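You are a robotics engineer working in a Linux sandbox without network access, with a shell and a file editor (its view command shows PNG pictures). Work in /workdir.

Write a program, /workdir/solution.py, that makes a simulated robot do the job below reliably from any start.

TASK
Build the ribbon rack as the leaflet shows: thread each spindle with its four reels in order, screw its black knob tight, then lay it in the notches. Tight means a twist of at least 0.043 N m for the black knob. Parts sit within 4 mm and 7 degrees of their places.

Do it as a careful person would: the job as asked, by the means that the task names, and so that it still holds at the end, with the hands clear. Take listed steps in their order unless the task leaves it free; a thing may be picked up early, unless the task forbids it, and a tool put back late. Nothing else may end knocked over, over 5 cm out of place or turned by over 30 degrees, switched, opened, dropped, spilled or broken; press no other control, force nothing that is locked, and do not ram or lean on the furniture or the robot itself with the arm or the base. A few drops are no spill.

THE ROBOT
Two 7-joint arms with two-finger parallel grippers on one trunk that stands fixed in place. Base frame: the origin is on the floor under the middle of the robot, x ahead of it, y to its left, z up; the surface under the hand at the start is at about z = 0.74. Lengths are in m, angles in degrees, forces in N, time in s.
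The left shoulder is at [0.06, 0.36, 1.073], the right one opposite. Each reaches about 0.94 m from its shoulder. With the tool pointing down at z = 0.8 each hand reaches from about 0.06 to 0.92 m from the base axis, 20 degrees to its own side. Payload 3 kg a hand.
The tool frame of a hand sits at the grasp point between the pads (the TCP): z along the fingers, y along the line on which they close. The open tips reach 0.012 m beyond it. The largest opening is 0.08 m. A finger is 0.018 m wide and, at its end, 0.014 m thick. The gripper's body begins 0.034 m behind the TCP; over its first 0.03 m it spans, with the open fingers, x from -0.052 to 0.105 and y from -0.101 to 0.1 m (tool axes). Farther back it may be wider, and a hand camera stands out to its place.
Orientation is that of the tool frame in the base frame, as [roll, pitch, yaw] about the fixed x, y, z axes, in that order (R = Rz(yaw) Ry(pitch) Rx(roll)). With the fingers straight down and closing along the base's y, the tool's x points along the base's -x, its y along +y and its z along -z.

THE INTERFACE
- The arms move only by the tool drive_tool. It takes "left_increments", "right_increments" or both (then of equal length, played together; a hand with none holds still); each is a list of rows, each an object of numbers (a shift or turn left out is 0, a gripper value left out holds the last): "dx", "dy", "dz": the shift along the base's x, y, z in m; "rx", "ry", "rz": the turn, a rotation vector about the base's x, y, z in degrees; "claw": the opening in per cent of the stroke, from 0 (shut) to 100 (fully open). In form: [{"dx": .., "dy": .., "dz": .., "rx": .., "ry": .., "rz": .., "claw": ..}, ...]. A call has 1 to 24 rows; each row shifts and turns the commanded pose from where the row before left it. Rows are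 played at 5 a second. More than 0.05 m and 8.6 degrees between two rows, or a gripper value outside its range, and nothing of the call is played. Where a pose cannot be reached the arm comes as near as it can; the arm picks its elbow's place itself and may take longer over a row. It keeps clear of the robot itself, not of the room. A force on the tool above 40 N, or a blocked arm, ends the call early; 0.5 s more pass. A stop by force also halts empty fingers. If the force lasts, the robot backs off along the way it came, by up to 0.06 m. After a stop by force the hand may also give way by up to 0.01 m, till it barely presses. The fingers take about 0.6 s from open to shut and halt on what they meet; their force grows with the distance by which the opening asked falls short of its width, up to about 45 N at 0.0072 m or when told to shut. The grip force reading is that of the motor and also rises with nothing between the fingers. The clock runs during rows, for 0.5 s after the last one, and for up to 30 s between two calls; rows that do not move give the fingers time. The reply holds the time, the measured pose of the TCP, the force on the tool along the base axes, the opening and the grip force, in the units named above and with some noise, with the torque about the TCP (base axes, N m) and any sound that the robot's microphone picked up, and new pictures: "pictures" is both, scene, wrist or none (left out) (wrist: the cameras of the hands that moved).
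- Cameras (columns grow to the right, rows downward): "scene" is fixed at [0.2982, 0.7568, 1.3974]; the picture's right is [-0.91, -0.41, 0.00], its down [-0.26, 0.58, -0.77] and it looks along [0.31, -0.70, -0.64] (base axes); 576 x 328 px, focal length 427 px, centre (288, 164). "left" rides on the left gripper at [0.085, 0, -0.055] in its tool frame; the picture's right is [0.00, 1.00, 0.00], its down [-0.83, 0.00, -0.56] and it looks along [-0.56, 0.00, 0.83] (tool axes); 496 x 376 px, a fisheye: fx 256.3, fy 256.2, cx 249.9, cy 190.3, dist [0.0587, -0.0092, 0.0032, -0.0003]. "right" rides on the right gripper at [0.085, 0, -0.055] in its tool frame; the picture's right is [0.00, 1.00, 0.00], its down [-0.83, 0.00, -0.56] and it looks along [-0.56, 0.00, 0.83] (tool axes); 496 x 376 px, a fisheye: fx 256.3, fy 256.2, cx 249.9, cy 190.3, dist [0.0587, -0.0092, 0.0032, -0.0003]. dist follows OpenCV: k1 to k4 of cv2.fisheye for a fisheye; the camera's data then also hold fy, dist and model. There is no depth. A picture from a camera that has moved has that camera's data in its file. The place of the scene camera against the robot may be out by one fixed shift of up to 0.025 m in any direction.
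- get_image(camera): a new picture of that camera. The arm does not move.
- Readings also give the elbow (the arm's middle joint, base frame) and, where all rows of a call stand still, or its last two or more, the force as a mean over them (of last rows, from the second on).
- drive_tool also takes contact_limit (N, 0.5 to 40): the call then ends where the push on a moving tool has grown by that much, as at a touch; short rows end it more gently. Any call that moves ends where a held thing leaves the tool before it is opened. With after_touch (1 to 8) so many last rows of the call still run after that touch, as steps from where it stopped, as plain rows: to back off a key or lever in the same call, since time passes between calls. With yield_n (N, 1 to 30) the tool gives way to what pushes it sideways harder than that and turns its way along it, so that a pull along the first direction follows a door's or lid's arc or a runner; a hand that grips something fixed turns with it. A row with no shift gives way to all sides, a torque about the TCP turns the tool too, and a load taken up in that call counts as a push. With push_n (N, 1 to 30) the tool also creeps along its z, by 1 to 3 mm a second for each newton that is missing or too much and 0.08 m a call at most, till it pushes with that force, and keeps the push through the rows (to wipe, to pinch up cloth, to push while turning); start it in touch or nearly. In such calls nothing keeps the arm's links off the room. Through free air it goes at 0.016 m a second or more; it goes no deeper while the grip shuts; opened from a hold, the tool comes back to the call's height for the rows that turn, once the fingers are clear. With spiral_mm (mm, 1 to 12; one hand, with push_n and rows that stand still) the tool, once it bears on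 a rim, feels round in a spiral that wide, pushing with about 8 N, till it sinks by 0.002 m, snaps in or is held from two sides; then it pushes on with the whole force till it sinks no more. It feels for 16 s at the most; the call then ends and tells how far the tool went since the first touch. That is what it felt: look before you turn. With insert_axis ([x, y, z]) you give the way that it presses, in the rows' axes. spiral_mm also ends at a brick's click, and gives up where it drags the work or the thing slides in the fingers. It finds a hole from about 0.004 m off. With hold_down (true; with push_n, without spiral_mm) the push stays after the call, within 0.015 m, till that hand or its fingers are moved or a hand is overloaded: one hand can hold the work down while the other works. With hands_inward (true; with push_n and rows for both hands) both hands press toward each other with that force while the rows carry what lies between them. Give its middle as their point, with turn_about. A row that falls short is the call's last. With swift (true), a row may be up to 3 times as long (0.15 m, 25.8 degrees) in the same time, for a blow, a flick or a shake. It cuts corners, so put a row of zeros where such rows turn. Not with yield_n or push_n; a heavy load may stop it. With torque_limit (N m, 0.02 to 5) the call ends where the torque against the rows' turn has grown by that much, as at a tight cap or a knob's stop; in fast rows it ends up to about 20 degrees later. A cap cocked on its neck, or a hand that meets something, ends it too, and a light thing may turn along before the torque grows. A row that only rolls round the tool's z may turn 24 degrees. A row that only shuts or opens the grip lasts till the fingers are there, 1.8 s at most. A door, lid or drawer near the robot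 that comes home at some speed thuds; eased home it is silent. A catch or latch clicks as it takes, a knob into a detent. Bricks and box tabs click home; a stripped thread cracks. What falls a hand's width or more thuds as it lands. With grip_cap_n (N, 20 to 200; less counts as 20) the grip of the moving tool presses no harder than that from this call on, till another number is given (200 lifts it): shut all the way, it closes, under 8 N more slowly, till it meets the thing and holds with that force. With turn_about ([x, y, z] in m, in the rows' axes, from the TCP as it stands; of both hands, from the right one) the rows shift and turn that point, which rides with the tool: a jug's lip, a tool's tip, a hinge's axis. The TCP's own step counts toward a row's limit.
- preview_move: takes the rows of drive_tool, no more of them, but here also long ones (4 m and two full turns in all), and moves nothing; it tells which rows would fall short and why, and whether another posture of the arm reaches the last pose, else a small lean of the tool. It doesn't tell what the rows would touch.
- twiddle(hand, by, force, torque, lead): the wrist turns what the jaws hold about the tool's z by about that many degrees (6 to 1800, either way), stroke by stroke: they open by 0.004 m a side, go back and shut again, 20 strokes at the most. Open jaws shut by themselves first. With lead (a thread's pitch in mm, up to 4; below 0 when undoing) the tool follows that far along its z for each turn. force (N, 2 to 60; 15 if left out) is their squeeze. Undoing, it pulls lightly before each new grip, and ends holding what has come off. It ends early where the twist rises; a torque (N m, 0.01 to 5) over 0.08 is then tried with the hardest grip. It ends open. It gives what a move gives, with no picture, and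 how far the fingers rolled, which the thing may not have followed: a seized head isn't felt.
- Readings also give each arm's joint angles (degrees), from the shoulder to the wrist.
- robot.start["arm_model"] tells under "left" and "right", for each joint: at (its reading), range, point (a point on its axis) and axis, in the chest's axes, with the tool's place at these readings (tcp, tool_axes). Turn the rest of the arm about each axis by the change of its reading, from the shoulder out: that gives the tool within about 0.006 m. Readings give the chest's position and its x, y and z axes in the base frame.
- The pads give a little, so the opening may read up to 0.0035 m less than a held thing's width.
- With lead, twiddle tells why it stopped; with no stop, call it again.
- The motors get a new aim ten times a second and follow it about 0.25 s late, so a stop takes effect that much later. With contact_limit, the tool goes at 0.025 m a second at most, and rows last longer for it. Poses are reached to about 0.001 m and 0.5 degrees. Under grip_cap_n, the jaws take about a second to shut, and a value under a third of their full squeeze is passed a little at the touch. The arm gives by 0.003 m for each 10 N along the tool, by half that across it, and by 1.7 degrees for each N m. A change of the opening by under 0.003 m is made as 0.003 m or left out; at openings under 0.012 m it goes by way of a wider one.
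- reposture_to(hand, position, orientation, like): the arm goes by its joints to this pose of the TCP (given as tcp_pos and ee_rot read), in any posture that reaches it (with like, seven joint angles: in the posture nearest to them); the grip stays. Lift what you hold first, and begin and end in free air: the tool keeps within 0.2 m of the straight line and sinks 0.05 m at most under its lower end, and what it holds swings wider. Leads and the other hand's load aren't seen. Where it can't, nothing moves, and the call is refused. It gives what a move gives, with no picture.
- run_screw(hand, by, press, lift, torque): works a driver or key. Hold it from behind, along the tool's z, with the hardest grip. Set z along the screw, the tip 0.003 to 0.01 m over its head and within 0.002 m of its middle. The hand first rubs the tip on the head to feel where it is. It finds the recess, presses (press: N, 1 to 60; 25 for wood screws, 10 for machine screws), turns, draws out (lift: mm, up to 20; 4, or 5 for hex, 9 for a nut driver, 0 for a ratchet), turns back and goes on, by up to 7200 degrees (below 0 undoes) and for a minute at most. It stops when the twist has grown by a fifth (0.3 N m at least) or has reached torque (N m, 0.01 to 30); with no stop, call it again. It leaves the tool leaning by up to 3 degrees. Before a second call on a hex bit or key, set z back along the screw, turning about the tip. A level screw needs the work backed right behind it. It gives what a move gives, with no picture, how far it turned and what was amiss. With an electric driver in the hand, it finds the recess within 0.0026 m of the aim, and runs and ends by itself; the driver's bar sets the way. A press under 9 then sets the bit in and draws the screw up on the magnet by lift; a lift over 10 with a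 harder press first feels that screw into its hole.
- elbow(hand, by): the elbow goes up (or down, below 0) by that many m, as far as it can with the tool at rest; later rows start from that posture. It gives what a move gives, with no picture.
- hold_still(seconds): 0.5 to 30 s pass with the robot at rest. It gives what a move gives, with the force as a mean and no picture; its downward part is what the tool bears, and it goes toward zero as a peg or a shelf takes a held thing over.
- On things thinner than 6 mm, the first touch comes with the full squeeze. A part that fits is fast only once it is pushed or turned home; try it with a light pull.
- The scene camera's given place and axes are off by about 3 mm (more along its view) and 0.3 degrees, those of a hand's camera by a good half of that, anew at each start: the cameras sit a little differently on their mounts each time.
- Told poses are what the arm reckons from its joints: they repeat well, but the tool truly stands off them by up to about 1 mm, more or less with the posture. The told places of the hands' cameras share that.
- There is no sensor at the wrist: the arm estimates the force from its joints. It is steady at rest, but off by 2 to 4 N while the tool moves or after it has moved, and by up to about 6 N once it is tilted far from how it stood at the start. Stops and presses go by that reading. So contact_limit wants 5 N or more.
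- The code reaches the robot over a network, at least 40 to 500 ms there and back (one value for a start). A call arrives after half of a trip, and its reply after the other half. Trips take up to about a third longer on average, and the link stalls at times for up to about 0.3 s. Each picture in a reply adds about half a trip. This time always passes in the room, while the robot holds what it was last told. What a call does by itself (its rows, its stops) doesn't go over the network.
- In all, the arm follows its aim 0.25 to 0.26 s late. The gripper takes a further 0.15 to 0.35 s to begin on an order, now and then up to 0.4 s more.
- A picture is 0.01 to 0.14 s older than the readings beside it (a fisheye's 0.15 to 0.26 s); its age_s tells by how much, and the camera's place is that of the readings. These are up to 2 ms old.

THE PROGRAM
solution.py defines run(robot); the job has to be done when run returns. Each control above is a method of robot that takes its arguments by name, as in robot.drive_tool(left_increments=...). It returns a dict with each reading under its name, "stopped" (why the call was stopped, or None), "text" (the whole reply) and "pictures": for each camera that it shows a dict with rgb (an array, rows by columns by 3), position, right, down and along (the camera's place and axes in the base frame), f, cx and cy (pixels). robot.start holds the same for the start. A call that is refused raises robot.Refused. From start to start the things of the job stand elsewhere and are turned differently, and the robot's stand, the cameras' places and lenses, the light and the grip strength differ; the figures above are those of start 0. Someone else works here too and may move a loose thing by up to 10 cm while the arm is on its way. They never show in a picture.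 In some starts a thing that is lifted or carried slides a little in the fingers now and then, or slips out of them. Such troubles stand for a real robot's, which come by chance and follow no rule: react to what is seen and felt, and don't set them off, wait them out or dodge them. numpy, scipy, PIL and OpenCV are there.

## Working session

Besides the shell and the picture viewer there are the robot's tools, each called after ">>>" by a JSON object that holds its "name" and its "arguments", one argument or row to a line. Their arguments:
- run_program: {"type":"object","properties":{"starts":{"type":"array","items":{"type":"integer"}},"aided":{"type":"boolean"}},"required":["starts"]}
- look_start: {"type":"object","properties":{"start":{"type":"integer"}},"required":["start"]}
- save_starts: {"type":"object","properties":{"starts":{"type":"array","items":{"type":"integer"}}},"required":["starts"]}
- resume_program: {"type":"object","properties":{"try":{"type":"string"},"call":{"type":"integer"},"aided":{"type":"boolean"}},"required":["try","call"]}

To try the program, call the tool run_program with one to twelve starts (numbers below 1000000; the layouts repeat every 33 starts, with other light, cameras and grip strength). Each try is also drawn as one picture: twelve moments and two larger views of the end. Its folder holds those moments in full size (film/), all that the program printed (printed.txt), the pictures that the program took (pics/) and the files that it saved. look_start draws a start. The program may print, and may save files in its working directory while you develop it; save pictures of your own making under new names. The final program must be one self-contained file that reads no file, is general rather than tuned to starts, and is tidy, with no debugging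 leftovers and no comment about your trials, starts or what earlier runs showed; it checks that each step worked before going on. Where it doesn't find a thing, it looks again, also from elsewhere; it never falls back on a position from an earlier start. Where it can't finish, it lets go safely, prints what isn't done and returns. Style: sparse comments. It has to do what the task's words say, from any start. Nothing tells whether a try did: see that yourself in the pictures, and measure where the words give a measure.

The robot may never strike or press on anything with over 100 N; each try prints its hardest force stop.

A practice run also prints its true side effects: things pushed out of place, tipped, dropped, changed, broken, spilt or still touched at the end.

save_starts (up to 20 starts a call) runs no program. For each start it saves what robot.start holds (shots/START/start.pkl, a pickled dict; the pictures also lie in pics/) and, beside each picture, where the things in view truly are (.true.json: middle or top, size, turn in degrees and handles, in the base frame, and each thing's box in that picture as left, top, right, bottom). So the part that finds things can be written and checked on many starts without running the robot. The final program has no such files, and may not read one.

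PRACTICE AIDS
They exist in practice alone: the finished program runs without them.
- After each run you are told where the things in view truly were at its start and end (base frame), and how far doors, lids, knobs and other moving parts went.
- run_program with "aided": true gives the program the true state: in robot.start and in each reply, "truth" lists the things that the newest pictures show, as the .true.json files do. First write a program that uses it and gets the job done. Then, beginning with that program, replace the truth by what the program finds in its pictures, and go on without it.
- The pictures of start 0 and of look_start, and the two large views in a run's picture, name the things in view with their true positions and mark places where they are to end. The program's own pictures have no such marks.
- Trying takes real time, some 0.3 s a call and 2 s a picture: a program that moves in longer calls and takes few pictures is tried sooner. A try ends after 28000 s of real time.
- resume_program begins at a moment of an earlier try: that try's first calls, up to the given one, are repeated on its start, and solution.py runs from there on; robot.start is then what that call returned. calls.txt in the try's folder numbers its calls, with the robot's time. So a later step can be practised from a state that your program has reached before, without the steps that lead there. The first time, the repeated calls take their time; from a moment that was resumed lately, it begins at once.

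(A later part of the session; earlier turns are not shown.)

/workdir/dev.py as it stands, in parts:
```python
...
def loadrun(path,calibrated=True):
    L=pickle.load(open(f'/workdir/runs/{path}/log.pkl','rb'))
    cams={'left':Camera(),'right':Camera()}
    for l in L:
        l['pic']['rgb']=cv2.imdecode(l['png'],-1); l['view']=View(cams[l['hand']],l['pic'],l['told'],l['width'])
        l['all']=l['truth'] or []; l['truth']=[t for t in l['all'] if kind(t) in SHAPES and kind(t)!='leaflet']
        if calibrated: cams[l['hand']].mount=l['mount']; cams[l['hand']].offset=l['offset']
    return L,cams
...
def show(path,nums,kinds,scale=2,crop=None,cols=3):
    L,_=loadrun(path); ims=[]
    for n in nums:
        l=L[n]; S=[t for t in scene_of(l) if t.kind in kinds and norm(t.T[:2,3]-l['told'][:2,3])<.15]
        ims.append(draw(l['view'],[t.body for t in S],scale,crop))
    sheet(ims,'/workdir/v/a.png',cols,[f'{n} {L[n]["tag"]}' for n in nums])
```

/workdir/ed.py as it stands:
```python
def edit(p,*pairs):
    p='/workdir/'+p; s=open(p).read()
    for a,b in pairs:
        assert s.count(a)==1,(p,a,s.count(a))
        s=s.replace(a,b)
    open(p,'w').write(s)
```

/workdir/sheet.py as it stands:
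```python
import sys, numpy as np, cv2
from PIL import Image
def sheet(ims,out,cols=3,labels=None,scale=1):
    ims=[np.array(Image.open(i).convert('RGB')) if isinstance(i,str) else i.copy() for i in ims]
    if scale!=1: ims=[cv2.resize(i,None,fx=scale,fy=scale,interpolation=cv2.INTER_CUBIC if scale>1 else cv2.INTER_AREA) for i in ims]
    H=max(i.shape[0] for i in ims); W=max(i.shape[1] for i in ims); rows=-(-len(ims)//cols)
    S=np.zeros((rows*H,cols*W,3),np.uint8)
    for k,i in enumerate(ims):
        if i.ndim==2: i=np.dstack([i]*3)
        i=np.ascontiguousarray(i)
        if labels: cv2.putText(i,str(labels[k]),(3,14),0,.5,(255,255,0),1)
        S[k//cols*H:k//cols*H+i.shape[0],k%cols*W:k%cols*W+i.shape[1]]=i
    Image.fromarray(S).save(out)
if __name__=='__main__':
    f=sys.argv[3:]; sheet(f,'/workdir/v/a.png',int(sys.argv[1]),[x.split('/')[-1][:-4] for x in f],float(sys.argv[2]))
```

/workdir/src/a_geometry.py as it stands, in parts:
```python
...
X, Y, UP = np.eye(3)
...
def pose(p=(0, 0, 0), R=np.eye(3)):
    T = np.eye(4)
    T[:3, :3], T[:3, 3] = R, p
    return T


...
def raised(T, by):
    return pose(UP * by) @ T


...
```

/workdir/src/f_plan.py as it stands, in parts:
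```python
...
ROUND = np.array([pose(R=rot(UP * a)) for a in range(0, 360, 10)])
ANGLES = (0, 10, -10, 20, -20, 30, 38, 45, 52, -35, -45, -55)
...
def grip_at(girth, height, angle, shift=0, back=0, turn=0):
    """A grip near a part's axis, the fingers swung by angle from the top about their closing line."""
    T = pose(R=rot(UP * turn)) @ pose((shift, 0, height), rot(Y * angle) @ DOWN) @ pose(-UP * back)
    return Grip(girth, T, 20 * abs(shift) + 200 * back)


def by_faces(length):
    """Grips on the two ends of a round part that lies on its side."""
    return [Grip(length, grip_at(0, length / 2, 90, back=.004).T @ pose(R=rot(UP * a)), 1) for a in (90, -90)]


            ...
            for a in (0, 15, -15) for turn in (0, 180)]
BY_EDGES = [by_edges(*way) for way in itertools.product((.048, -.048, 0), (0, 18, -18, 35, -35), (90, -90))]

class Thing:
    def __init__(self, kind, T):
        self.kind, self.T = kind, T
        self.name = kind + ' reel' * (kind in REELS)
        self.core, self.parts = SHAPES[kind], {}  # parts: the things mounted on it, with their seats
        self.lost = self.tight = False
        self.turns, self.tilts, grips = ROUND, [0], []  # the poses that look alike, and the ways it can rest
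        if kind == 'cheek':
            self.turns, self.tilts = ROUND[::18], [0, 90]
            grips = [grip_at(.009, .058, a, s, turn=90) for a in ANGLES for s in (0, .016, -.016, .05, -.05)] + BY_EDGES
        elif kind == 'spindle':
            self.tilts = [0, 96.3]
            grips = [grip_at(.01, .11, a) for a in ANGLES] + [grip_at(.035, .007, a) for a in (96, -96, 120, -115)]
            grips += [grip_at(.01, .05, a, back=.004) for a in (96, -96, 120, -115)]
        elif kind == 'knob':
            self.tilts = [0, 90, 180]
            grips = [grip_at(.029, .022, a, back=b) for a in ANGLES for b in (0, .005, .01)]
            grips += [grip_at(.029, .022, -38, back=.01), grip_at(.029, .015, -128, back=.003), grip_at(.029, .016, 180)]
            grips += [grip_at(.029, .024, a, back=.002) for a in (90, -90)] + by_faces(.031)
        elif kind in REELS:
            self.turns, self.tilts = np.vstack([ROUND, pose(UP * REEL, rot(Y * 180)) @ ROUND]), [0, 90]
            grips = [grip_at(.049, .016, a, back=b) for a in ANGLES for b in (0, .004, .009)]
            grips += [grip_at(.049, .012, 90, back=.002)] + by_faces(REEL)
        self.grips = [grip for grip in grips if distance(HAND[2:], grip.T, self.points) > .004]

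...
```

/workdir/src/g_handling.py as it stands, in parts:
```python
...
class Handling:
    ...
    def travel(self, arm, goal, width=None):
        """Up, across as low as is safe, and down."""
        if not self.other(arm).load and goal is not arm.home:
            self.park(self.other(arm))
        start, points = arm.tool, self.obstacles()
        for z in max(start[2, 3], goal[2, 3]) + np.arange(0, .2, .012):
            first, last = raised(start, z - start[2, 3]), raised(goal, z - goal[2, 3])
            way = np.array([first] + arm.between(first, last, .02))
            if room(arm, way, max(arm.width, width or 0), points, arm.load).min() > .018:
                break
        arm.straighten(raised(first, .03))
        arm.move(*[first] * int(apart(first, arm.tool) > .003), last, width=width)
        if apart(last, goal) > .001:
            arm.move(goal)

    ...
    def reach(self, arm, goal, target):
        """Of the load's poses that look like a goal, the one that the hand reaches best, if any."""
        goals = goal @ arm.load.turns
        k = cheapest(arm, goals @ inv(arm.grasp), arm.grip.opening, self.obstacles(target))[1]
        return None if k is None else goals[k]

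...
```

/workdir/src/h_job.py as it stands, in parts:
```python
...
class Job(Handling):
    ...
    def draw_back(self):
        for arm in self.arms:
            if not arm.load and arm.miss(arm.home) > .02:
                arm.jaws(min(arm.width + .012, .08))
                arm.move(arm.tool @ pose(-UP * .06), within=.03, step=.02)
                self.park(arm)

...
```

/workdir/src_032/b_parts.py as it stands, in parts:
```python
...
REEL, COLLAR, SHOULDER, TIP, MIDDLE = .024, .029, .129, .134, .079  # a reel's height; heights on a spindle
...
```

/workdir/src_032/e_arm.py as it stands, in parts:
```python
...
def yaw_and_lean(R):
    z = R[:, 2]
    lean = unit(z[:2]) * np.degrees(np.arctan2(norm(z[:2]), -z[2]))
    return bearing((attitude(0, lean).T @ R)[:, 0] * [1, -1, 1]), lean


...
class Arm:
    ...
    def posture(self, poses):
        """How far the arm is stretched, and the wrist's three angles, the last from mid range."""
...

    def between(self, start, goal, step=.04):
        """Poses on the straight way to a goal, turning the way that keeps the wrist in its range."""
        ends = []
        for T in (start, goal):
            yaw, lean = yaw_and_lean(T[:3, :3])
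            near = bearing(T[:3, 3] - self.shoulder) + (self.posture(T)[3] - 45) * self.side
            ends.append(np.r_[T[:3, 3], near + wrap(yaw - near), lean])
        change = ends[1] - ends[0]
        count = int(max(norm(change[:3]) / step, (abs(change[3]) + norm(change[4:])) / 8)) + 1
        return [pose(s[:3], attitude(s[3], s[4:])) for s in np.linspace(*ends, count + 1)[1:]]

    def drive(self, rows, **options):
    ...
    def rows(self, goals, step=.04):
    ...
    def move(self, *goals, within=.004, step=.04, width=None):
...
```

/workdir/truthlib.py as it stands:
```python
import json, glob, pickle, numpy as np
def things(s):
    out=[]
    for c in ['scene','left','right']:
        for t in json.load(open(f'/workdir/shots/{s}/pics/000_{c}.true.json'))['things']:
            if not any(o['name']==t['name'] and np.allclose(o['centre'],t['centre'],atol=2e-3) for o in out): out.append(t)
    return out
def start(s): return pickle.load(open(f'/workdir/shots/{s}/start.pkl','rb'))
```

```bash
cd /workdir && grep -vE "stroke|knob_height" runs/033_start52/printed.txt | grep -v '^ *$' | sed -n '1,45p' | cut -c1-190 | sed -E 's/ +/ /g'; echo ...; grep -n -A22 "hand_over done" runs/033_start52/printed.txt | cut -c1-190 | sed -E 's/ +/ /g'
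```

```text
[54] #13 t81 take_stock leaflet [0.944 0.1 0.74 ] -10
 [56] elbow [ 2.4 6. -35.9] -> [ -9.6 2.9 -23.6] 
 #14 g/pick cheek q 0.88 n 195 moved [0.6 0.6 0. ] err [ 1. 0.1 -0.2]
[67] #15 t119 pick cheek left lean 0 cost 0.3 w 0.0088
 [68] drive_tool travel/move/drive ['heard: thud']
Trouble: TEST dropped the cheek (0 parts) at [0.719 0.209 0.902] row 5.
[125] #29 t212 seated cheek False q 0.19 n 1268
[125] #29 t212 search cheek lost False [0.5697 0.3085 0.74 ] tilt 0 
 #30 g/pick cheek q 0.82 n 185 moved [ 1.8 -0.1 0. ] 
[138] #31 t245 pick cheek left lean 0 cost 0.0 w 0.0088
 #32 grasp cheek q 0.71 moved [-1.3 0. 3.8] [ 0. -1.5 -0. ] err [ 0.3 -2.1 -3.8]
 #32 lower/hover base q 0.81 n 345 moved [0.7 0.3 0. ] err [ 0.6 -0. -0. ]
 #33 grasp cheek q 0.69 moved [-1.4 -0.1 1.5] [-0. -1.4 0.1] err [ 0.3 -1.2 -5.2]
 #33 lower/hover base q 0.83 n 352 moved [-0. -0.1 0. ] err [ 0.6 -0.1 -0. ]
 #34 grasp cheek q 0.68 moved [-1. -0. 0.1] [-0. -0.7 0. ] err [ 1.1 -2.1 -5.9]
 #34 lower/hover base q 0.79 n 340 moved [ 0.2 -0.1 0. ] err [ 0.8 -0.2 -0. ]
Trouble: the cheek catches on its way down.
 #42 grasp cheek q 0.67 moved [-0.6 -0. 0.1] [ 0. -0.5 0. ] err [ 0.4 -2.1 -5.1]
 #42 lower/hover base q 0.79 n 336 moved [ 0.7 -0.3 0. ] err [ 0.6 -0.4 -0. ]
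 #43 grasp cheek q 0.66 moved [-0.6 -0. 0.3] [ 0. -0.5 0. ] err [ 0.9 -1.3 -6. ]
 #43 lower/hover base q 0.77 n 336 moved [0. 0.3 0. ] err [ 0.6 -0.1 -0. ]
[207] #43 t336 lower cheek at [0.7176 0.0606 0.7487] dz 2.7 F [ 0.3 0.4 -0.1] err [ 0.5 -2. -6.3]
[211] #44 t339 seated cheek True q 0.71 n 142
 #45 g/pick cheek q 0.94 n 149 moved [0.2 0.6 0. ] err [ 0.2 0.7 -0.2]
[221] #46 t353 pick cheek left lean 10 cost 1.0 w 0.0088
Trouble: TEST dropped the cheek (0 parts) at [0.831 0.084 0.794] row 0.
 [243] elbow [ 1.4 20.8 28.8] -> [ 42. 15.7 -13.5] 
 [250] elbow [ 71.6 30.2 -40.2] -> [39.3 18.6 -3.1] 
 [257] elbow [ 4.1 5.8 -37.6] -> [-29.6 1.1 -3.4] 
 [273] elbow [15.4 49.7 31.5] -> [34.6 43.7 0.6] 
[286] #60 t457 seated cheek True q 0.56 n 1079
[286] #60 t457 seated cheek True q 0.93 n 1134
 #61 g/pick red q 0.94 n 162 moved [-0.3 0.1 0. ] err [-0. -0.6 0. ]
[295] #62 t472 pick red right lean 0 cost 0.0 w 0.05
 #63 grasp red q 0.92 moved [ 0.3 -0. 0.2] [-0. 0.6 0. ] err [ 0.1 -1.4 -0.1]
 #63 lower/hover spindle q 0.92 n 102 moved [-0.1 -0.6 0. ] err [-0.5 -0.6 -0. ]
[303] #63 t484 lower red at [0.5719 0.0045 0.8293] dz 0.3 F [-0.6 -0.6 0.9] err [ 0. -0.5 0.3]
[309] #65 t489 seated red True q 0.94 n 100
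 #66 g/pick orange q 0.92 n 164 moved [-0.5 -0. 0. ] err [ 0.2 -1. 0. ]
[318] #67 t502 pick orange right lean 0 cost 0.0 w 0.049
 #68 grasp orange q 0.93 moved [ 1. -0. -0.2] [-0. 0.8 -0. ] err [-0.6 -1.8 0.2]
 #68 lower/hover spindle q 0.82 n 154 moved [-0.3 0.6 0. ] err [-0.9 0.3 -0. ]
[324] #68 t512 lower orange at [0.5723 0.0058 0.8297] dz 0.7 F [ 0.1 -0.8 -0.5] err [-0.7 -1.3 0.7]
[330] #70 t518 seated orange True q 0.93 n 115
 #71 g/pick yellow q 0.93 n 162 moved [-0.3 -0.2 0. ] err [-0.4 0. 0. ]
...
95:[528] #99 t854 hand_over done
96- #100 grasp spindle q 0.66 moved [2.8 0.3 2.6] [-0. -1.1 0. ] err [0.5 0.5 0.1]
97- #100 lower/hover base q 0.50 n 252 moved [0.2 0.5 0. ] err [ 0.3 0.2 -0. ]
98- #101 grasp spindle q 0.17 moved [0. 0. 0.] [0. 0. 0.] err [-2.3 -0.5 -1.5]
99-Trouble: the front spindle has moved in the fingers.
100- [558] elbow [-0.4 15.1 32. ] -> [ 41.2 9.9 -10.1] 
101- [565] elbow [ 66.9 20.9 -29.7] -> [ 49.4 12.9 -10.9] 
102- #109 grasp spindle q 0.16 moved [0. 0. 0.] [0. 0. 0.] err [-2.8 0.3 -1.5]
103-Trouble: the front spindle has moved in the fingers.
104- #117 grasp spindle q 0.57 moved [ -4.1 1. -13. ] [-0. 10.3 0.5] err [ 0.7 0.3 -0.2]
105- #117 lower/hover base q 0.53 n 250 moved [0.2 0.3 0. ] err [ 0.2 -0.1 -0. ]
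106- #118 grasp spindle q 0.62 moved [-0.3 -0.4 -7.2] [-0. 5.3 -0.2] err [ 0. 0.5 -0.3]
107- #118 lower/hover base q 0.63 n 301 moved [-0.5 0.3 0. ] err [-0.3 0.2 -0. ]
108- #119 grasp spindle q 0.50 moved [-2.2 -0.3 -7.9] [ 0. 3. -0.1] err [0.9 0.5 2.1]
109- #119 lower/hover base q 0.52 n 294 moved [-0.3 -0.1 0. ] err [ 0.4 0.1 -0. ]
110-Trouble: the front spindle catches on its way down.
111- #127 grasp spindle q 0.78 moved [-2. 0.2 -6.7] [-0. 6.8 0. ] err [-0.6 1.5 -0.2]
112- #127 lower/hover base q 0.43 n 284 moved [0. 1. 0.] err [ 0.2 0.2 -0. ]
113- #128 grasp spindle q 0.86 moved [ -5.2 0.9 -11.5] [0.1 3.3 0.4] err [0.6 1.7 6.6]
114- #128 lower/hover base q 0.39 n 294 moved [0. 0. 0.] err [ 0.2 0.2 -0. ]
115-Trouble: the base is not where it was.
116- [667] elbow [ 26.3 -11.9 -32.4] -> [ -5.9 -12.2 -0.8] 
117- [683] elbow [ 2.2 15. 30.6] -> [40.7 10.1 -8.5] 
```

```bash
cd /workdir && cat dev.py; grep -A16 "TEST dropped the red" runs/033_start56/printed.txt | cut -c1-190 | sed -E 's/ +/ /g'; sed -n '290,337p' runs/033_start56/calls.txt | cut -c1-200 | head -30
```

```text
import glob, pickle, sys, time
exec(''.join(open(f).read() for f in sorted(glob.glob('/workdir/src/[a-z]_*.py'))))
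from sheet import sheet
np.set_printoptions(precision=4,suppress=True,linewidth=160)
def kind(t):
    w=t['name'].split()
    return w[0] if w[-1]=='reel' else w[-1]
def tpose(t): return pose([*t['centre'][:2],t['foot_top_z'][0]],rot([0,0,t['yaw']]))
def load13(s):
    L=[l for l in pickle.load(open(f'/workdir/runs/013_start{s}/log.pkl','rb')) if 'pic' in l]
    for l in L: l['truth']=[t for t in l['truth'] if kind(t) in SHAPES and kind(t)!='leaflet']
    cams={'left':Camera(),'right':Camera()}
    for l in L: l['view']=View(cams[l['hand']],l['pic'],pose(l['p'],l['R']),l['width'])
    return L,cams
def draw(view,bodies,scale=2,crop=None,reach=3,others=()):
    im=cv2.resize(np.uint8(view.rgb),None,fx=scale,fy=scale,interpolation=cv2.INTER_CUBIC)
    allp=[]
    for k,(pieces,T) in enumerate(bodies):
        P,N,I,O=view.outline(pieces,T,[b for j,b in enumerate(bodies) if j!=k]+list(others))
        if not len(P): continue
        px=view.project(apply(T,P)); sh,pl=view.edges(px,N,I,reach); allp.append(px)
        for p,n,s,q in zip(px,N,sh,pl):
            a=((p+.5)*scale-.5); b=((p+n*s+.5)*scale-.5)
            cv2.circle(im,tuple(int(x*16) for x in a),12,(0,255,0) if q>.2 else (255,0,255),-1,cv2.LINE_AA,4)
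            if q>.2: cv2.line(im,tuple(int(x*16) for x in a),tuple(int(x*16) for x in b),(255,0,0),1,cv2.LINE_AA,4)
    if crop and allp:
        c=np.vstack(allp); c=(c.min(0)+c.max(0))/2*scale
        im=cv2.getRectSubPix(im,(crop,crop),(float(round(c[0]))+.5*(1-crop%2),float(round(c[1]))+.5*(1-crop%2)))
    return im
def cal13(s):
    L,cams=load13(s); M=pickle.load(open('/workdir/mounts13.pkl','rb'))
    for h in cams: cams[h].mount=M[s,h][0]; cams[h].offset=UP*M[s,h][1]
    return L,cams
def loadrun(path,calibrated=True):
    L=pickle.load(open(f'/workdir/runs/{path}/log.pkl','rb'))
    cams={'left':Camera(),'right':Camera()}
    for l in L:
        l['pic']['rgb']=cv2.imdecode(l['png'],-1); l['view']=View(cams[l['hand']],l['pic'],l['told'],l['width'])
        l['all']=l['truth'] or []; l['truth']=[t for t in l['all'] if kind(t) in SHAPES and kind(t)!='leaflet']
        if calibrated: cams[l['hand']].mount=l['mount']; cams[l['hand']].offset=l['offset']
    return L,cams
def scene_of(l):
    out=[]
    for k,T,ex,lost in l['things']:
        t=Thing(k,T); t.core=t.core+[Piece(a,b) for a,b in ex]; t.lost=lost; out.append(t)
    return out
def show(path,nums,kinds,scale=2,crop=None,cols=3):
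    L,_=loadrun(path); ims=[]
    for n in nums:
        l=L[n]; S=[t for t in scene_of(l) if t.kind in kinds and norm(t.T[:2,3]-l['told'][:2,3])<.15]
        ims.append(draw(l['view'],[t.body for t in S],scale,crop))
    sheet(ims,'/workdir/v/a.png',cols,[f'{n} {L[n]["tag"]}' for n in nums])
Trouble: TEST dropped the red reel (0 parts) at [ 0.762 -0.108 0.915] row 7.
 [180] elbow [-2.5 15.5 32.6] -> [ 40.7 9.9 -11. ] 
 [187] elbow [ 67.5 21.2 -31.6] -> [39.6 12.6 -1.5] 
 [194] elbow [ -2.4 5.5 -31.2] -> [ -2.2 1.5 -31.1] 
[221] #45 t346 seated cheek True q 0.93 n 1072
[221] #45 t346 seated cheek True q 0.92 n 952
[221] #45 t346 seated red False q 0.00 n 743
[221] #45 t346 search red lost False [ 0.8179 -0.1951 0.7651] tilt 90 err [-1.4 -0. 0.1]
 #46 g/pick red q 0.78 n 109 moved [-0.7 0.8 0. ] err [-1.9 1. 0.1]
Trouble: the fingers met something beside the red reel.
 [229] elbow [ 0.5 6. -34.2] -> [-24.1 1.6 -9.2] 
 [248] elbow [-1.4 22. 36.3] -> [40.8 14.8 -8.1] 
 [255] elbow [ 69.3 28.1 -32.7] -> [48.7 19.2 -9.5] 
 [262] elbow [ -2. 5.7 -31.5] -> [-22.7 1.5 -10.4] 
 [281] elbow [-2.4 16.4 31.6] -> [ 42.8 11.3 -14.1] 
 [288] elbow [ 69.7 23.4 -35.5] -> [39. 13.6 -2.2] 
[293] #60 t482 seated cheek True q 0.91 n 1056
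290 478.3 s reposture_to
291 481.0 s drive_tool
292 481.8 s drive_tool
293 482.0 s get_image
294 515.3 s drive_tool
295 516.2 s drive_tool
296 517.0 s drive_tool
297 517.9 s drive_tool
298 518.7 s drive_tool
299 519.8 s drive_tool
300 520.6 s drive_tool
301 521.6 s drive_tool
302 522.4 s drive_tool
303 523.3 s drive_tool
304 524.3 s drive_tool
305 525.2 s drive_tool
306 526.1 s drive_tool
307 527.0 s drive_tool
308 527.8 s drive_tool
309 528.7 s drive_tool
310 529.5 s drive_tool
311 530.4 s drive_tool
312 531.4 s drive_tool
313 532.3 s drive_tool
314 533.1 s drive_tool
315 534.0 s drive_tool
316 534.8 s drive_tool
317 535.7 s drive_tool
318 536.5 s drive_tool
319 537.6 s drive_tool
```

```bash
cd /workdir && cat > t24.py <<'EOF'
from dev import *
show('033_start52',[30,32,33],['cheek'],2,500)
import shutil; shutil.copy('v/a.png','v/b.png')
L,_=loadrun('033_start56')
for l in L[44:48]+L[-2:]: print(l['tag'],l['hand'],l['told'][:3,3],yaw_and_lean(l['told'][:3,:3]),l['joints'])
print([(t['name'],t['centre'],t['yaw']) for t in L[46]['truth'] if 'red' in t['name'] or 'pink' in t['name']])
L,_=loadrun('033_start57')
n=[i for i,l in enumerate(L) if 'hover' in l['tag']]; print(n)
show('033_start57',[135,137,138],['cheek'],2,500)
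a,b=cv2.imread('v/a.png'),cv2.imread('v/b.png'); cv2.imwrite('v/a.png',np.vstack([b,a]))
EOF
python3 t24.py; grep -A14 "^\[633\]" runs/033_start57/printed.txt | cut -c1-190 | sed -E 's/ +/ /g'; grep -B2 -A14 "search pink" runs/033_start56/printed.txt | cut -c1-190 | sed -E 's/ +/ /g'
```

```text
survey right [0.5446 0.0589 0.9624] (np.float64(-50.200349066559276), array([0.0256, 0.2817])) [ 45.2  22.2  -4.8 104.9   2.6  52.8  89.4]
survey right [ 0.5337 -0.1211  1.0217] (np.float64(-0.09965093264323223), array([-0.1007, -0.3998])) [ 33.5   0.4  -6.7 125.7  -0.3  54.2  27.1]
lift/g/pick right [ 0.8207 -0.1973  0.8245] (np.float64(-35.500000000000014), array([ 31.0178, -22.1248])) [ 34.4  55.2 -25.5  84.8 -28.3  24.   82.7]
survey left [0.5447 0.396  1.0202] (np.float64(0.10026180005237344), array([-0.2998, -0.1005])) [ -9.6  -6.8   5.3 134.4   0.9  52.8  -4.8]
survey right [0.5565 0.015  0.9617] (np.float64(-50.19999999999998), array([-0.0768, -0.064 ])) [ 69.7  23.4 -35.5 108.7  16.8  53.1  76.3]
survey right [ 0.5456 -0.1646  1.0219] (np.float64(-0.1000000000000008), array([-0.0002, -0.1   ])) [ 27.5  -0.9  -5.6 127.2  -0.2  53.7  22.2]
[('red ribbon reel', [0.829, -0.202, 0.765], -124.0), ('pink ribbon reel', [0.783, -0.179, 0.752], -23.0)]
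[79, 83, 117, 137, 138, 139, 147, 148, 149, 157, 158, 159, 167, 168, 169, 177, 178, 179, 187, 188, 189, 197, 198, 199, 207, 208, 209, 217, 218, 219, 220]
[633] #134 t1085 seated cheek True q 0.90 n 1326
[633] #134 t1085 seated cheek False q 0.12 n 1250
[633] #134 t1085 search cheek lost False [0.6174 0.1662 0.74 ] tilt 0 err [-0.6 0.2 0. ]
 #135 g/pick cheek q 0.78 n 186 moved [-0.4 0.8 0. ] err [-1. 0.9 0. ]
[642] #136 t1110 pick cheek right lean 0 cost 0.0 w 0.0088
 #137 grasp cheek q 0.69 moved [-0.7 -0.1 2.5] [ 0. -1. 0.] err [-1.1 1.2 -2.5]
 #137 lower/hover base q 0.79 n 449 moved [-0.8 -0.3 0. ] err [-1.6 0.1 -0. ]
 #138 grasp cheek q 0.70 moved [-0.7 -0. 1.1] [ 0. -1. 0.] err [-0.1 1.4 -3.4]
 #138 lower/hover base q 0.82 n 444 moved [0.4 0.2 0. ] err [-1.2 0.3 -0. ]
 #139 grasp cheek q 0.69 moved [-1.2 -0. 0.9] [ 0. -1.3 0. ] err [-0.3 1.5 -5. ]
 #139 lower/hover base q 0.76 n 445 moved [-0. 0.1 0. ] err [-1.2 0.4 -0. ]
Trouble: the cheek catches on its way down.
 [686] elbow [ 1. 17.7 28.9] -> [35.9 12.9 -7.3] 
 [692] elbow [ 62.4 23.6 -29.6] -> [38.6 18.1 -2.6] 
 #147 grasp cheek q 0.68 moved [-0.4 -0. 0.2] [ 0. -0.6 0. ] err [ 0.1 1.7 -5. ]
 #147 lower/hover base q 0.80 n 444 moved [-0.3 -0.3 0. ] err [-1.2 0.1 -0. ]
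 #148 grasp cheek q 0.68 moved [-0.2 -0. -0.5] [ 0. -0.5 0. ] err [-0.5 1.3 -4.4]
[293] #60 t482 seated cheek True q 0.93 n 1001
[293] #60 t482 seated red False q 0.00 n 722
[293] #60 t482 search pink lost False [ 0.6962 -0.1515 0.74 ] tilt 0 err [-0.8 -0.5 0. ]
Trouble: the right arm fell short.
Trouble: the right arm fell short.
Trouble: the right arm fell short.
Trouble: the right arm fell short.
Trouble: the right arm fell short.
Trouble: the right arm fell short.
Trouble: the right arm fell short.
Trouble: the right arm fell short.
Not done: the red reel is not on the front spindle; the orange reel is not on the front spindle; the yellow reel is not on the front spindle; the green reel is not on the front spindle; the 
cpu 79.130252516 calls 337
 
```

View /workdir/v/a.png

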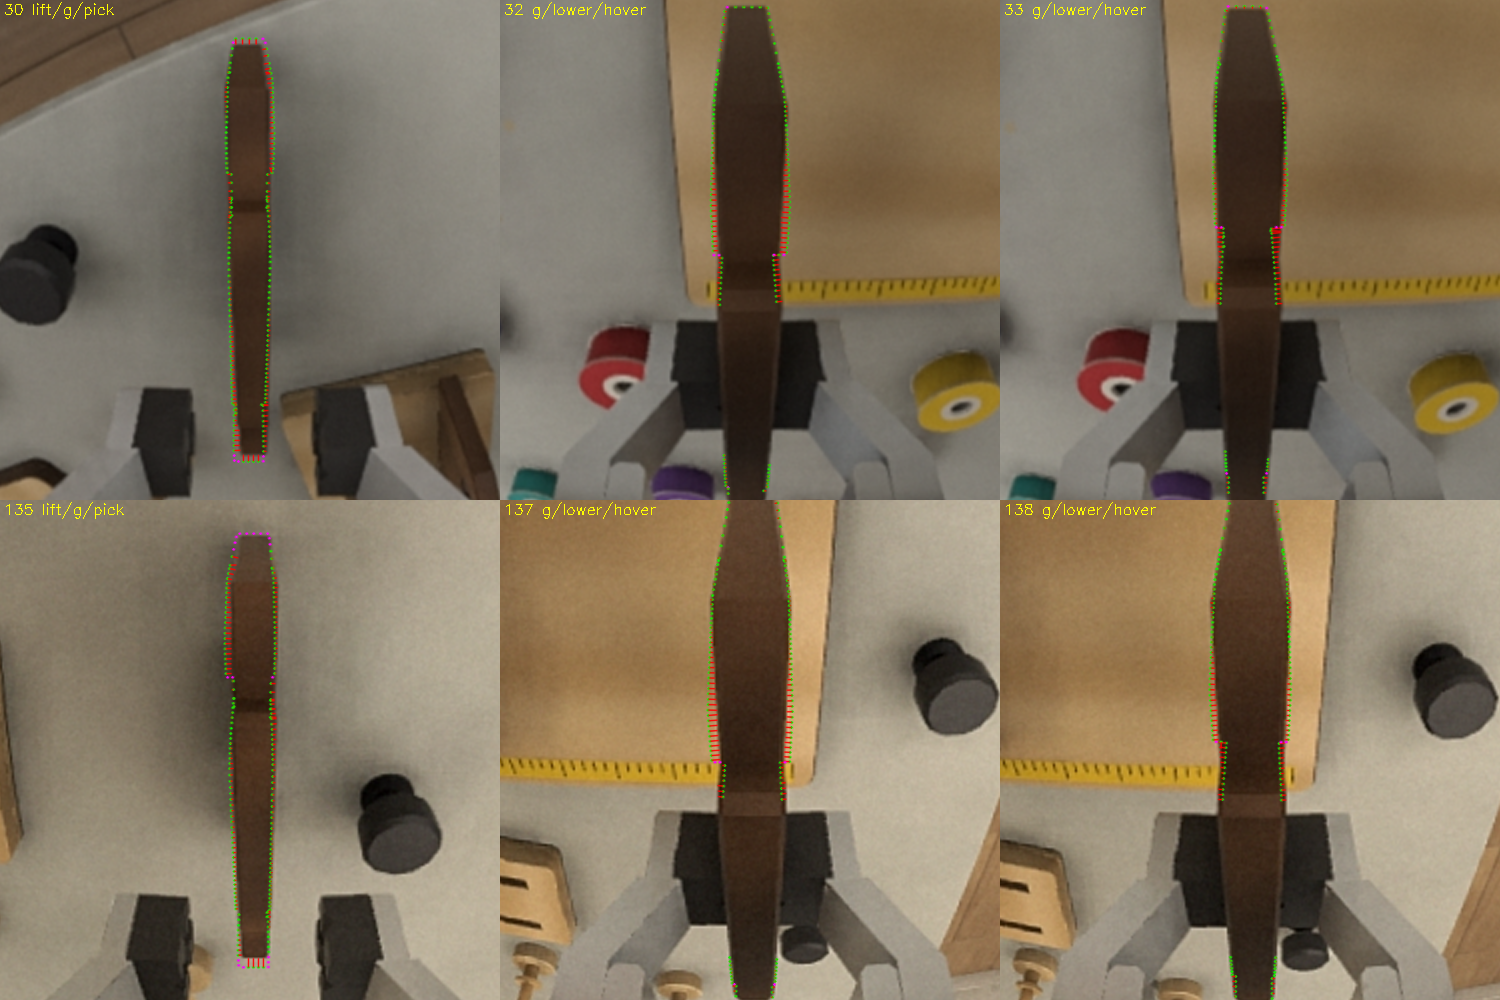

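```bash
cd /workdir && cat > solution.py <<'EOF'
def run(robot):
    print(robot.start['text'][:1500])
    r=robot.drive_tool(right_increments=[{'dz':.02},{}])
    print(r['text'][:900])
EOF
cat t23.py; cat mkcases.py; ls cases | wc -l
```

```text
# offline: plans the recovery on the saved cases (pose found by search, cached)
from t9 import *
import t21,os
def hook(J):
    def shove(arm,t,way):
        c=J.plan_shove(t)[0]
        d=way[-1][:3,3]-way[0][:3,3]; d=d-unit(d)*.01; t.T=pose(d)@t.T; over=(ground(t.cloud,J.around(t))>TABLE).mean()
        J.log.append(f'shove({c:.0f} {d[:2].round(2)} over {over:.2f})')
        if over<.3:
            mid=t.cloud.mean(0); t.T=pose(mid*FLAT,rot(UP*bearing(t.T[:3,2])))@t.resting(90 if t.kind!='spindle' else 96.3)
    J.shove=shove
for f in sorted(glob.glob('cases/*'+(sys.argv[2] if sys.argv[2:] else '')+'*'))[int(sys.argv[1])%2::2 if int(sys.argv[1])<2 else 1]:
    c,j,t,V=t21.case(f); g='/tmp/found_'+f[6:]
    if t.kind in REELS and 'start50' not in f and '7_105' not in f or t.parts: continue
    if not os.path.exists(g): j.search(t,V); pickle.dump((t.T,t.lost),open(g,'wb'))
    t.T,t.lost=pickle.load(open(g,'rb'))
    if t.lost: continue
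    J=make(0,np.random.default_rng(0)); J.things=j.things; base=J.all('base')[0]; hook(J); t0=time.time()
    for x in J.things:
        if len(x.core)>len(SHAPES[x.kind]): x.grips=[]
    for _ in range(4):
      try:
        if t.kind=='cheek':
            g=base.T@min(SLOTS,key=lambda S:(ground(apply(base.T@S,UP[None]*.01),[base.body])[0]>.76)); arm=J.fetch(t,g,base); J.lower(arm,J.reach(arm,g,base),base)
        elif t.kind=='spindle': J.shift(t,True)
        else:
            sp=max(J.all('spindle'),key=lambda x:len(x.core)); J.fetch(t,raised(sp.T,TIP),sp,[g for g in t.grips if g.T[2,2]<-.99] if t.kind=='knob' else None)
        break
      except Trouble as e: J.log.append('T' if 'pushed' in str(e) else '!!'+str(e))
      except KeyError: break
    print(f[6:-4],t.kind,'%.0fs'%(time.time()-t0),' '.join(J.log),flush=True)
# collects every survey after a loss into cases/*.pkl: views, believed scene before the search, truth
from dev import *
import os,re
os.makedirs('cases',exist_ok=True)
for d in sorted(sum((glob.glob(f'runs/{r}_start*') for r in sys.argv[1:]),[])):
    if not os.path.exists(d+'/log.pkl'): continue
    hits=[(int(m.group(1)),m.group(2)) for m in re.finditer(r'#(\d+) t\d+ search (\w+) lost',open(d+'/printed.txt').read()) if int(m.group(1))>13]
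    if not hits: continue
    L=pickle.load(open(d+'/log.pkl','rb')); seen=[]
    for n,k in dict.fromkeys(hits):
        V=[l for l in L[n-13:n+1] if l['tag'].endswith('survey')]
        if len(V)<14 or not V[-1]['truth']: continue
        TT={(t['name'],tuple(t['centre'])):t for l in V for t in l['truth']}
        known=[T[:3,3] for kk,T,ex,lost in V[-1]['things'] if kk==k and not lost]
        lost=[i for i,(kk,T,ex,lo) in enumerate(V[-1]['things']) if kk==k and lo]
        if not lost: continue
        key=(k,tuple(sorted(c for nme,c in TT if kind({'name':nme})==k)))
        if key in seen: continue
        seen.append(key)
        pickle.dump(dict(views=V,kind=k,index=lost[0],truth=[t for t in TT.values() if kind(t)==k]),open(f'cases/{d[5:]}_{n}.pkl','wb'))
73
```

>>> {"name": "resume_program", "arguments": {
  "try": "runs/033_start56",
  "call": 294,
  "aided": true
}}

```text
start 56: the program ran to its end; ended at 516 s after 1 calls; force stops 0; side effects: none; picture: runs/034_start56/film.png
truly, at the start (base frame, m): rack base middle [0.8, -0.004, 0.747], turned 115.0 degrees; notched cheek middle [0.831, 0.237, 0.783], turned -90.0 degrees; notched cheek middle [0.831, 0.183, 0.783], turned -90.0 degrees; wooden spindle middle [0.677, 0.276, 0.807], turned 138.0 degrees; red ribbon reel middle [0.859, -0.277, 0.752], turned -58.0 degrees; orange ribbon reel middle [0.7, -0.291, 0.752], turned 100.0 degrees; yellow ribbon reel middle [0.573, -0.019, 0.752], turned 106.0 degrees; green ribbon reel middle [0.8, -0.374, 0.752], turned -150.0 degrees; wooden spindle middle [0.626, 0.052, 0.807], turned -78.0 degrees; teal ribbon reel middle [0.679, -0.375, 0.752], turned -146.0 degrees; blue ribbon reel middle [0.551, 0.086, 0.752], turned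 152.0 degrees; purple ribbon reel middle [0.609, -0.209, 0.752], turned 175.0 degrees; pink ribbon reel middle [0.783, -0.18, 0.752], turned -22.0 degrees; black knob middle [0.615, 0.22, 0.755], turned -161.0 degrees; black knob middle [0.721, 0.204, 0.755], turned -34.0 degrees; cheek block middle [0.831, 0.21, 0.748], turned -90.0 degrees
truly, at the end (base frame, m): rack base middle [0.8, -0.004, 0.747], turned 115.0 degrees; notched cheek middle [0.774, 0.049, 0.781], turned -64.0 degrees; notched cheek middle [0.825, -0.057, 0.781], turned -65.0 degrees; wooden spindle middle [0.677, 0.276, 0.807], turned 138.0 degrees; red ribbon reel middle [0.829, -0.202, 0.765], turned -124.0 degrees; orange ribbon reel middle [0.7, -0.291, 0.752], turned 100.0 degrees; yellow ribbon reel middle [0.573, -0.019, 0.752], turned 106.0 degrees; green ribbon reel middle [0.8, -0.374, 0.752], turned -150.0 degrees; wooden spindle middle [0.631, 0.131, 0.807], turned -69.0 degrees; teal ribbon reel middle [0.679, -0.375, 0.752], turned -146.0 degrees; blue ribbon reel middle [0.551, 0.086, 0.752], turned 152.0 degrees; purple ribbon reel middle [0.609, -0.209, 0.752], turned 175.0 degrees; pink ribbon reel middle [0.697, -0.151, 0.752], turned -21.0 degrees; black knob middle [0.615, 0.22, 0.755], turned -161.0 degrees; black knob middle [0.721, 0.204, 0.755], turned -34.0 degrees; leaflet middle [1.056, -0.021, 0.873], turned -98.0 degrees
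time: 515.3
left_tcp_pos: [0.52, 0.6598, 1.0005]
left_ee_rot: [179.9, 0.0, 180.0]
left_force: [1.0, -0.4, -2.5]
left_ft_torque: [0.06, -0.07, -0.01]
left_gripper_width: 0.08
left_grasp_force: 0.1
left_joint angles: [5.8, 6.2, -39.6, 123.5, 4.9, 51.8, -36.6]
left_elbow: [0.1619, 0.4019, 1.3799]
right_tcp_pos: [0.8237, -0.1559, 1.0218]
right_ee_rot: [-179.8, 0.1, -91.2]
right_force: [-1.9, 1.3, -0.8]
right_ft_torque: [-0.05, -0.18, 0.0]
right_gripper_width: 0.08
right_grasp_force: 0.0
right_joint angles: [14.1, 60.1, 2.6, 31.9, -2.2, 87.8, -73.3]
right_elbow: [0.365, -0.28, 1.1589]
right hand out of reach, approached as far as the arm can: row 12 (row 12: the arm is stretched; short by 0.006 m and 1.0 degrees)
right joints allow a turn about the tool's z of: [190.0, -140.0]
chest position: [0.0001, -0.0001, 1.0729]
chest axes: [[1.0, 0.0, -0.0002], [0.0, 1.0, 0.0001], [0.0002, -0.0001, 1.0]]
time: 516.2
left_tcp_pos: [0.5199, 0.6597, 1.0005]
left_ee_rot: [179.9, 0.0, 180.0]
left_force: [1.5, 0.2, -2.2]
left_ft_torque: [-0.01, -0.03, -0.02]
left_gripper_width: 0.08
left_grasp_force: 0.0
left_joint angles: [5.8, 6.2, -39.6, 123.5, 4.9, 51.8, -36.6]
left_elbow: [0.1619, 0.4019, 1.3799]
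right_tcp_pos: [0.8221, -0.1555, 1.0311]
right_ee_rot: [-179.7, 0.1, -91.3]
right_force: [-2.1, 0.1, -0.6]
right_ft_torque: [-0.01, -0.2, 0.07]
right_gripper_width: 0.08
right_grasp_force: 0.1
right_joint angles: [14.4, 64.0, 2.5, 23.3, -2.2, 92.4, -73.3]
right_elbow: [0.3692, -0.2771, 1.137]
right hand out of reach, approached as far as the arm can: row 1 (row 1: the arm is stretched; short by 0.01 m and 0.0 degrees)
right joints allow a turn about the tool's z of: [190.0, -140.0]
chest position: [0.0, -0.0, 1.0729]
chest axes: [[1.0, 0.0, -0.0001], [0.0, 1.0, 0.0], [0.0001, 0.0, 1.0]]
```

```bash
cd /workdir && cat > /tmp/e2.py <<'EOF'
from ed import edit
edit('src/e_arm.py',
("""    def between(self, start, goal, step=.04):
""","""    def headroom(self, T):
        \"\"\"How far a pose can be raised within reach.\"\"\"
        rises = np.arange(0, .5, .005)
        return rises[self.posture(np.array([raised(T, rise) for rise in rises]))[0] < .716].max(initial=0)

    def between(self, start, goal, step=.04):
"""))
edit('src/g_handling.py',
("""            first, last = raised(start, z - start[2, 3]), raised(goal, z - goal[2, 3])
""","""            first, last = (raised(T, min(z - T[2, 3], arm.headroom(T))) for T in (start, goal))
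"""))
edit('src/h_job.py',
("""                arm.move(arm.tool @ pose(-UP * .06), within=.03, step=.02)
""","""                arm.drive(arm.rows([arm.tool @ pose(-UP * .06)], .02))
"""))
edit('src/f_plan.py',
("""            self.turns, self.tilts = ROUND[::18], [0, 90]
            grips = [grip_at(.009, .058, a, s, turn=90) for a in ANGLES for s in (0, .016, -.016, .05, -.05)] + BY_EDGES
""","""            self.turns, self.tilts = ROUND[::18], [0, 90, 180]
            grips = [grip_at(.009, .058, a, s, turn=90) for a in ANGLES for s in (0, .016, -.016, .05, -.05)] + BY_EDGES + BY_TAB
"""),
("""BY_EDGES = [""","""BY_TAB = [grip_at(.009, .014, 180 + a, s, turn=90) for a in (0, 30, -30, 45, -45) for s in (0, .03, -.03)]
BY_EDGES = ["""),
("""for a in (90, -90)] + by_faces(.031)""","""for a in (90, -90, 72, -72, 108, -108)] + by_faces(.031)"""),
("""            grips += [grip_at(.049, .012, 90, back=.002)] + by_faces(REEL)""","""            grips += [grip_at(.049, .012, a, back=.002) for a in (90, 72, 108)] + by_faces(REEL)"""))
EOF
PYTHONPATH=. python3 /tmp/e2.py && python3 mkcases.py 033 && ls cases | grep 033 && cat t21.py && (python3 t21.py 0 033 > /tmp/o0 & python3 t21.py 1 033 > /tmp/o1; wait; cat /tmp/o0 /tmp/o1)
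```

```text
033_start33_33.pkl
033_start46_29.pkl
033_start46_43.pkl
033_start49_114.pkl
033_start49_149.pkl
033_start49_170.pkl
033_start49_29.pkl
033_start49_78.pkl
033_start56_45.pkl
033_start57_112.pkl
033_start57_134.pkl
033_start57_29.pkl
033_start57_45.pkl
033_start57_76.pkl
033_start57_98.pkl
033_start58_40.pkl
033_start58_80.pkl
033_start59_120.pkl
033_start59_29.pkl
033_start59_60.pkl
033_start59_94.pkl
# offline: search on the saved cases
from dev import *
class J(Handling):
    def __init__(s): s.arms=[]
def case(f):
    c=pickle.load(open(f,'rb')); cams={'left':Camera(),'right':Camera()}; V=[]
    for l in c['views']:
        l['pic']['rgb']=cv2.imdecode(l['png'],-1); cams[l['hand']].mount=l['mount']; cams[l['hand']].offset=l['offset']; V.append(View(cams[l['hand']],l['pic'],l['told'],l['width']))
    j=J(); j.things=scene_of(c['views'][-1]); t=j.things[c['index']]
    if t.kind=='spindle' and len(t.core)>4:
        t.core=t.core[:4]; n=(len(c['views'][-1]['things'][c['index']][2])+3)//6
        t.parts={Thing(p,pose()):pose(UP*(COLLAR+i*REEL)) for i,p in enumerate(dict.fromkeys(a for a,b in c['views'][-1]['things'][c['index']][2] if a in REELS))}
        if n==5: t.parts[Thing('knob',pose())]=pose(UP*SHOULDER); t.tilts=[0,90]
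    return c,j,t,V
def err(c,t):
    p=apply(t.T,UP*{'cheek':.035,'spindle':.067,'knob':.0155}.get(t.kind,.012)); x=min(c['truth'],key=lambda x:norm(x['centre']-p),default=None)
    return (norm(x['centre']-p)*1e3,x.get('tilt')) if x else (999,None)
if __name__=='__main__':
  for f in sorted(glob.glob('cases/*'+(sys.argv[2] if sys.argv[2:] else '')+'*'))[int(sys.argv[1])%2::2 if int(sys.argv[1])<2 else 1]:
    c,j,t,V=case(f); t0=time.time(); j.search(t,V); e,tilt=err(c,t)
    q=fit(*t.body,V,(.001,.001,.001,1,1,1),others=j.around(t))[1:]
    print(f[6:-4],t.kind+'+'*bool(t.parts),'LOST' if t.lost else 'ok' if e<3 else 'WRONG',f'e{e:.1f} tilt {tilt}/{np.degrees(np.arccos(np.clip(t.T[2,2],-1,1))):.0f} q{q[0]:.2f} n{q[1]} {time.time()-t0:.0f}s',flush=True)
033_start33_33 cheek ok e0.7 tilt 90/88 q0.94 n966 16s
033_start46_43 cheek ok e0.8 tilt 90/90 q0.94 n869 16s
033_start49_149 spindle+ LOST e337.9 tilt 89/45 q0.02 n1671 13s
033_start49_29 cheek ok e0.7 tilt 0/0 q0.82 n1132 17s
033_start56_45 red ok e1.4 tilt 90/90 q0.92 n418 4s
033_start57_134 cheek ok e0.6 tilt 180/180 q0.82 n1113 13s
033_start57_45 spindle ok e0.6 tilt 0/0 q0.96 n524 7s
033_start57_98 cheek ok e0.7 tilt 90/90 q0.89 n1116 15s
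033_start58_80 knob ok e0.8 tilt 90/90 q0.71 n403 8s
033_start59_29 cheek ok e0.7 tilt 90/90 q0.87 n952 16s
033_start59_94 yellow ok e0.2 tilt 0/0 q0.95 n568 5s
033_start46_29 cheek ok e1.2 tilt 74/76 q0.78 n1010 17s
033_start49_114 knob ok e1.1 tilt 90/90 q0.93 n154 7s
033_start49_170 spindle ok e0.3 tilt 96/96 q0.87 n556 8s
033_start49_78 knob ok e1.0 tilt 180/180 q0.93 n282 9s
033_start57_112 cheek ok e0.7 tilt 90/90 q0.93 n1381 16s
033_start57_29 cheek ok e0.7 tilt 36/35 q0.89 n913 12s
033_start57_76 spindle ok e0.5 tilt 0/0 q0.94 n807 9s
033_start58_40 red ok e0.9 tilt 0/0 q0.97 n673 6s
033_start59_120 knob LOST e379.7 tilt 180/0 q0.01 n360 8s
033_start59_60 cheek ok e1.4 tilt 5/5 q0.88 n861 17s
```

```bash
cd /workdir && sed -i 's/t.tilts=\[0,90\]$/t.tilts=[0,90]; t.tight=True/' t21.py && sed -i "s/if t.kind in REELS and 'start50' not in f and '7_105' not in f or t.parts/if t.kind in REELS and 'start50' not in f and '7_105' not in f and '56_45' not in f or t.parts/" t23.py && rm -f /tmp/found_*; (python3 t23.py 0 033 > /tmp/o0 & python3 t23.py 1 033 > /tmp/o1; wait; cat /tmp/o0 /tmp/o1); cat t9.py | head -60
```

```text
033_start33_33 cheek 2s cheeL/2°(2)[1.0] pass @R/20°[1.0]
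033_start46_43 cheek 2s cheeL[2.0] pass @R/30°[1.0]
033_start49_29 cheek 0s cheeL[0.3] @L[0.3]
033_start56_45 red 16s redR/38°(7)[1.8] >0.60,-0.11 @R/52°(8)[1.8] redL
033_start57_134 cheek 2s cheeL/45°[0.6] pass @R/20°
033_start57_45 spindle 0s spinL >0.64,-0.13
033_start57_98 cheek 15s shove(6 [0.03 0.02] over 0.00) T cheeL(9)[1.0] pass @R[1.0]
033_start58_80 knob 5s knobR/18°(4)[0.4] >0.76,-0.36 @R/21°[0.4] knobR/52°(5)[2.0] >0.76,-0.36 @R/38°[2.0] knobR
033_start59_29 cheek 3s cheeL[2.0] pass @R/35°[1.0]
033_start46_29 cheek 7s shove(7 [0.13 0.  ] over 0.00) T cheeL[2.0] pass @R/30°[1.0]
033_start49_114 knob 0s knobL/52°[2.0] >0.76,0.55 @L/38°[2.0] knobL
033_start49_170 spindle 2s spinL pass >0.62,-0.08
033_start49_78 knob 66s spinL >0.62,0.41 !!no grip reaches the knob knobL/52°[0.6] >0.75,0.54 @L/38°[0.6] knobL/52°[2.0] >0.75,0.54 @L/38°[2.0] knobL
033_start57_112 cheek 4s cheeL(7)[1.0] pass @R[1.0]
033_start57_29 cheek 2s cheeL[1.0] >0.80,0.29 @L[1.0] cheeL/35°(8)
033_start57_76 spindle 0s 
033_start59_60 cheek 0s cheeL/5°[1.0] @L[1.0]
from dev import *
from truthlib import things, start
class R: pass
class Sim(Job):
    def take_stock(self): pass
    def tag(self,arm,thing,T,grip,but):
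        y,l=yaw_and_lean(T[:3,:3]); gap=room(arm,T[None],grip.opening,self.obstacles(thing,but))[0]
        return arm.name[0].upper()+(f'/{norm(l):.0f}°' if norm(l)>1 else '')+(f'({gap*1e3:.0f})' if gap<.01 else '')+(f'[{grip.cost:.1f}]' if grip.cost>.01 else '')
    def pick(self,arm,thing,grip):
        self.log.append(thing.kind[:4]+self.tag(arm,thing,thing.T@grip.T,grip,None)); arm.load,arm.grasp,arm.grip=thing,inv(grip.T),grip
    def hand_over(self,giver,tool,grip):
        t=self.other(giver); t.load,t.grasp,t.grip=giver.load,inv(grip.T),grip; giver.load=None; self.log.append('pass')
    def lower(self,arm,goal,target,*a):
        arm.load.T=goal; g=self.tag(arm,arm.load,goal@inv(arm.grasp),arm.grip,target)
        if not target: self.log.append('>%.2f,%.2f'%tuple(goal[:2,3]))
        if len(g)>1 : self.log.append('@'+g)
        if not np.isfinite(arm.strain(goal@inv(arm.grasp))): self.log.append('!!STRAIN')
    def hover(self,*a): pass
    def descend(self,*a): return True
    def stays(self,*a): return False
    def let_go(self,arm,*a): arm.load=None
    def release(self,*a): pass
    def expect(self,*a): pass
    def see(self,*a): return True
    def stroke(self,*a): pass
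    def tighten(self,sp): pass
    def inspect(self): pass
    def draw_back(self): raise KeyError('recover')
    def seated(self,*a): return True
Arm.look=lambda s:None
def make(s,rng):
    r=R(); r.start=start(s); J=Sim(r); J.log=[]
    TT=[t for t in things(s) if kind(t) in SHAPES and kind(t) not in('leaflet','block')]
    J.things=[Thing(kind(t),tpose(t)) for t in TT]
    if len(J.things)!=15: print(s,'only',len(J.things)); return None
    ck=J.all('cheek'); J.things.append(Thing('block',pose((ck[0].T[:3,3]+ck[1].T[:3,3])*FLAT/2+UP*TABLE,ck[0].T[:3,:3])))
    for _ in range(999):
        lf=Thing('leaflet',pose((.895+rng.uniform(-.015,.03),rng.uniform(-.07,.17),TABLE),rot(UP*rng.uniform(-13,13))))
        if cKDTree(lf.cloud*FLAT).query(J.obstacles()*FLAT)[0].min()>.012: break
    J.things.append(lf); return J
if __name__=='__main__':
    rng=np.random.default_rng(int(sys.argv[1]))
    for s in range(int(sys.argv[2]),33,2):
        J=make(s,rng); t0=time.time()
        if not J: continue
        try: J.build()
        except KeyError as e: J.log.append('!!'+str(e))
        print(s,'%.0fs'%(time.time()-t0),' '.join(J.log),flush=True)
```

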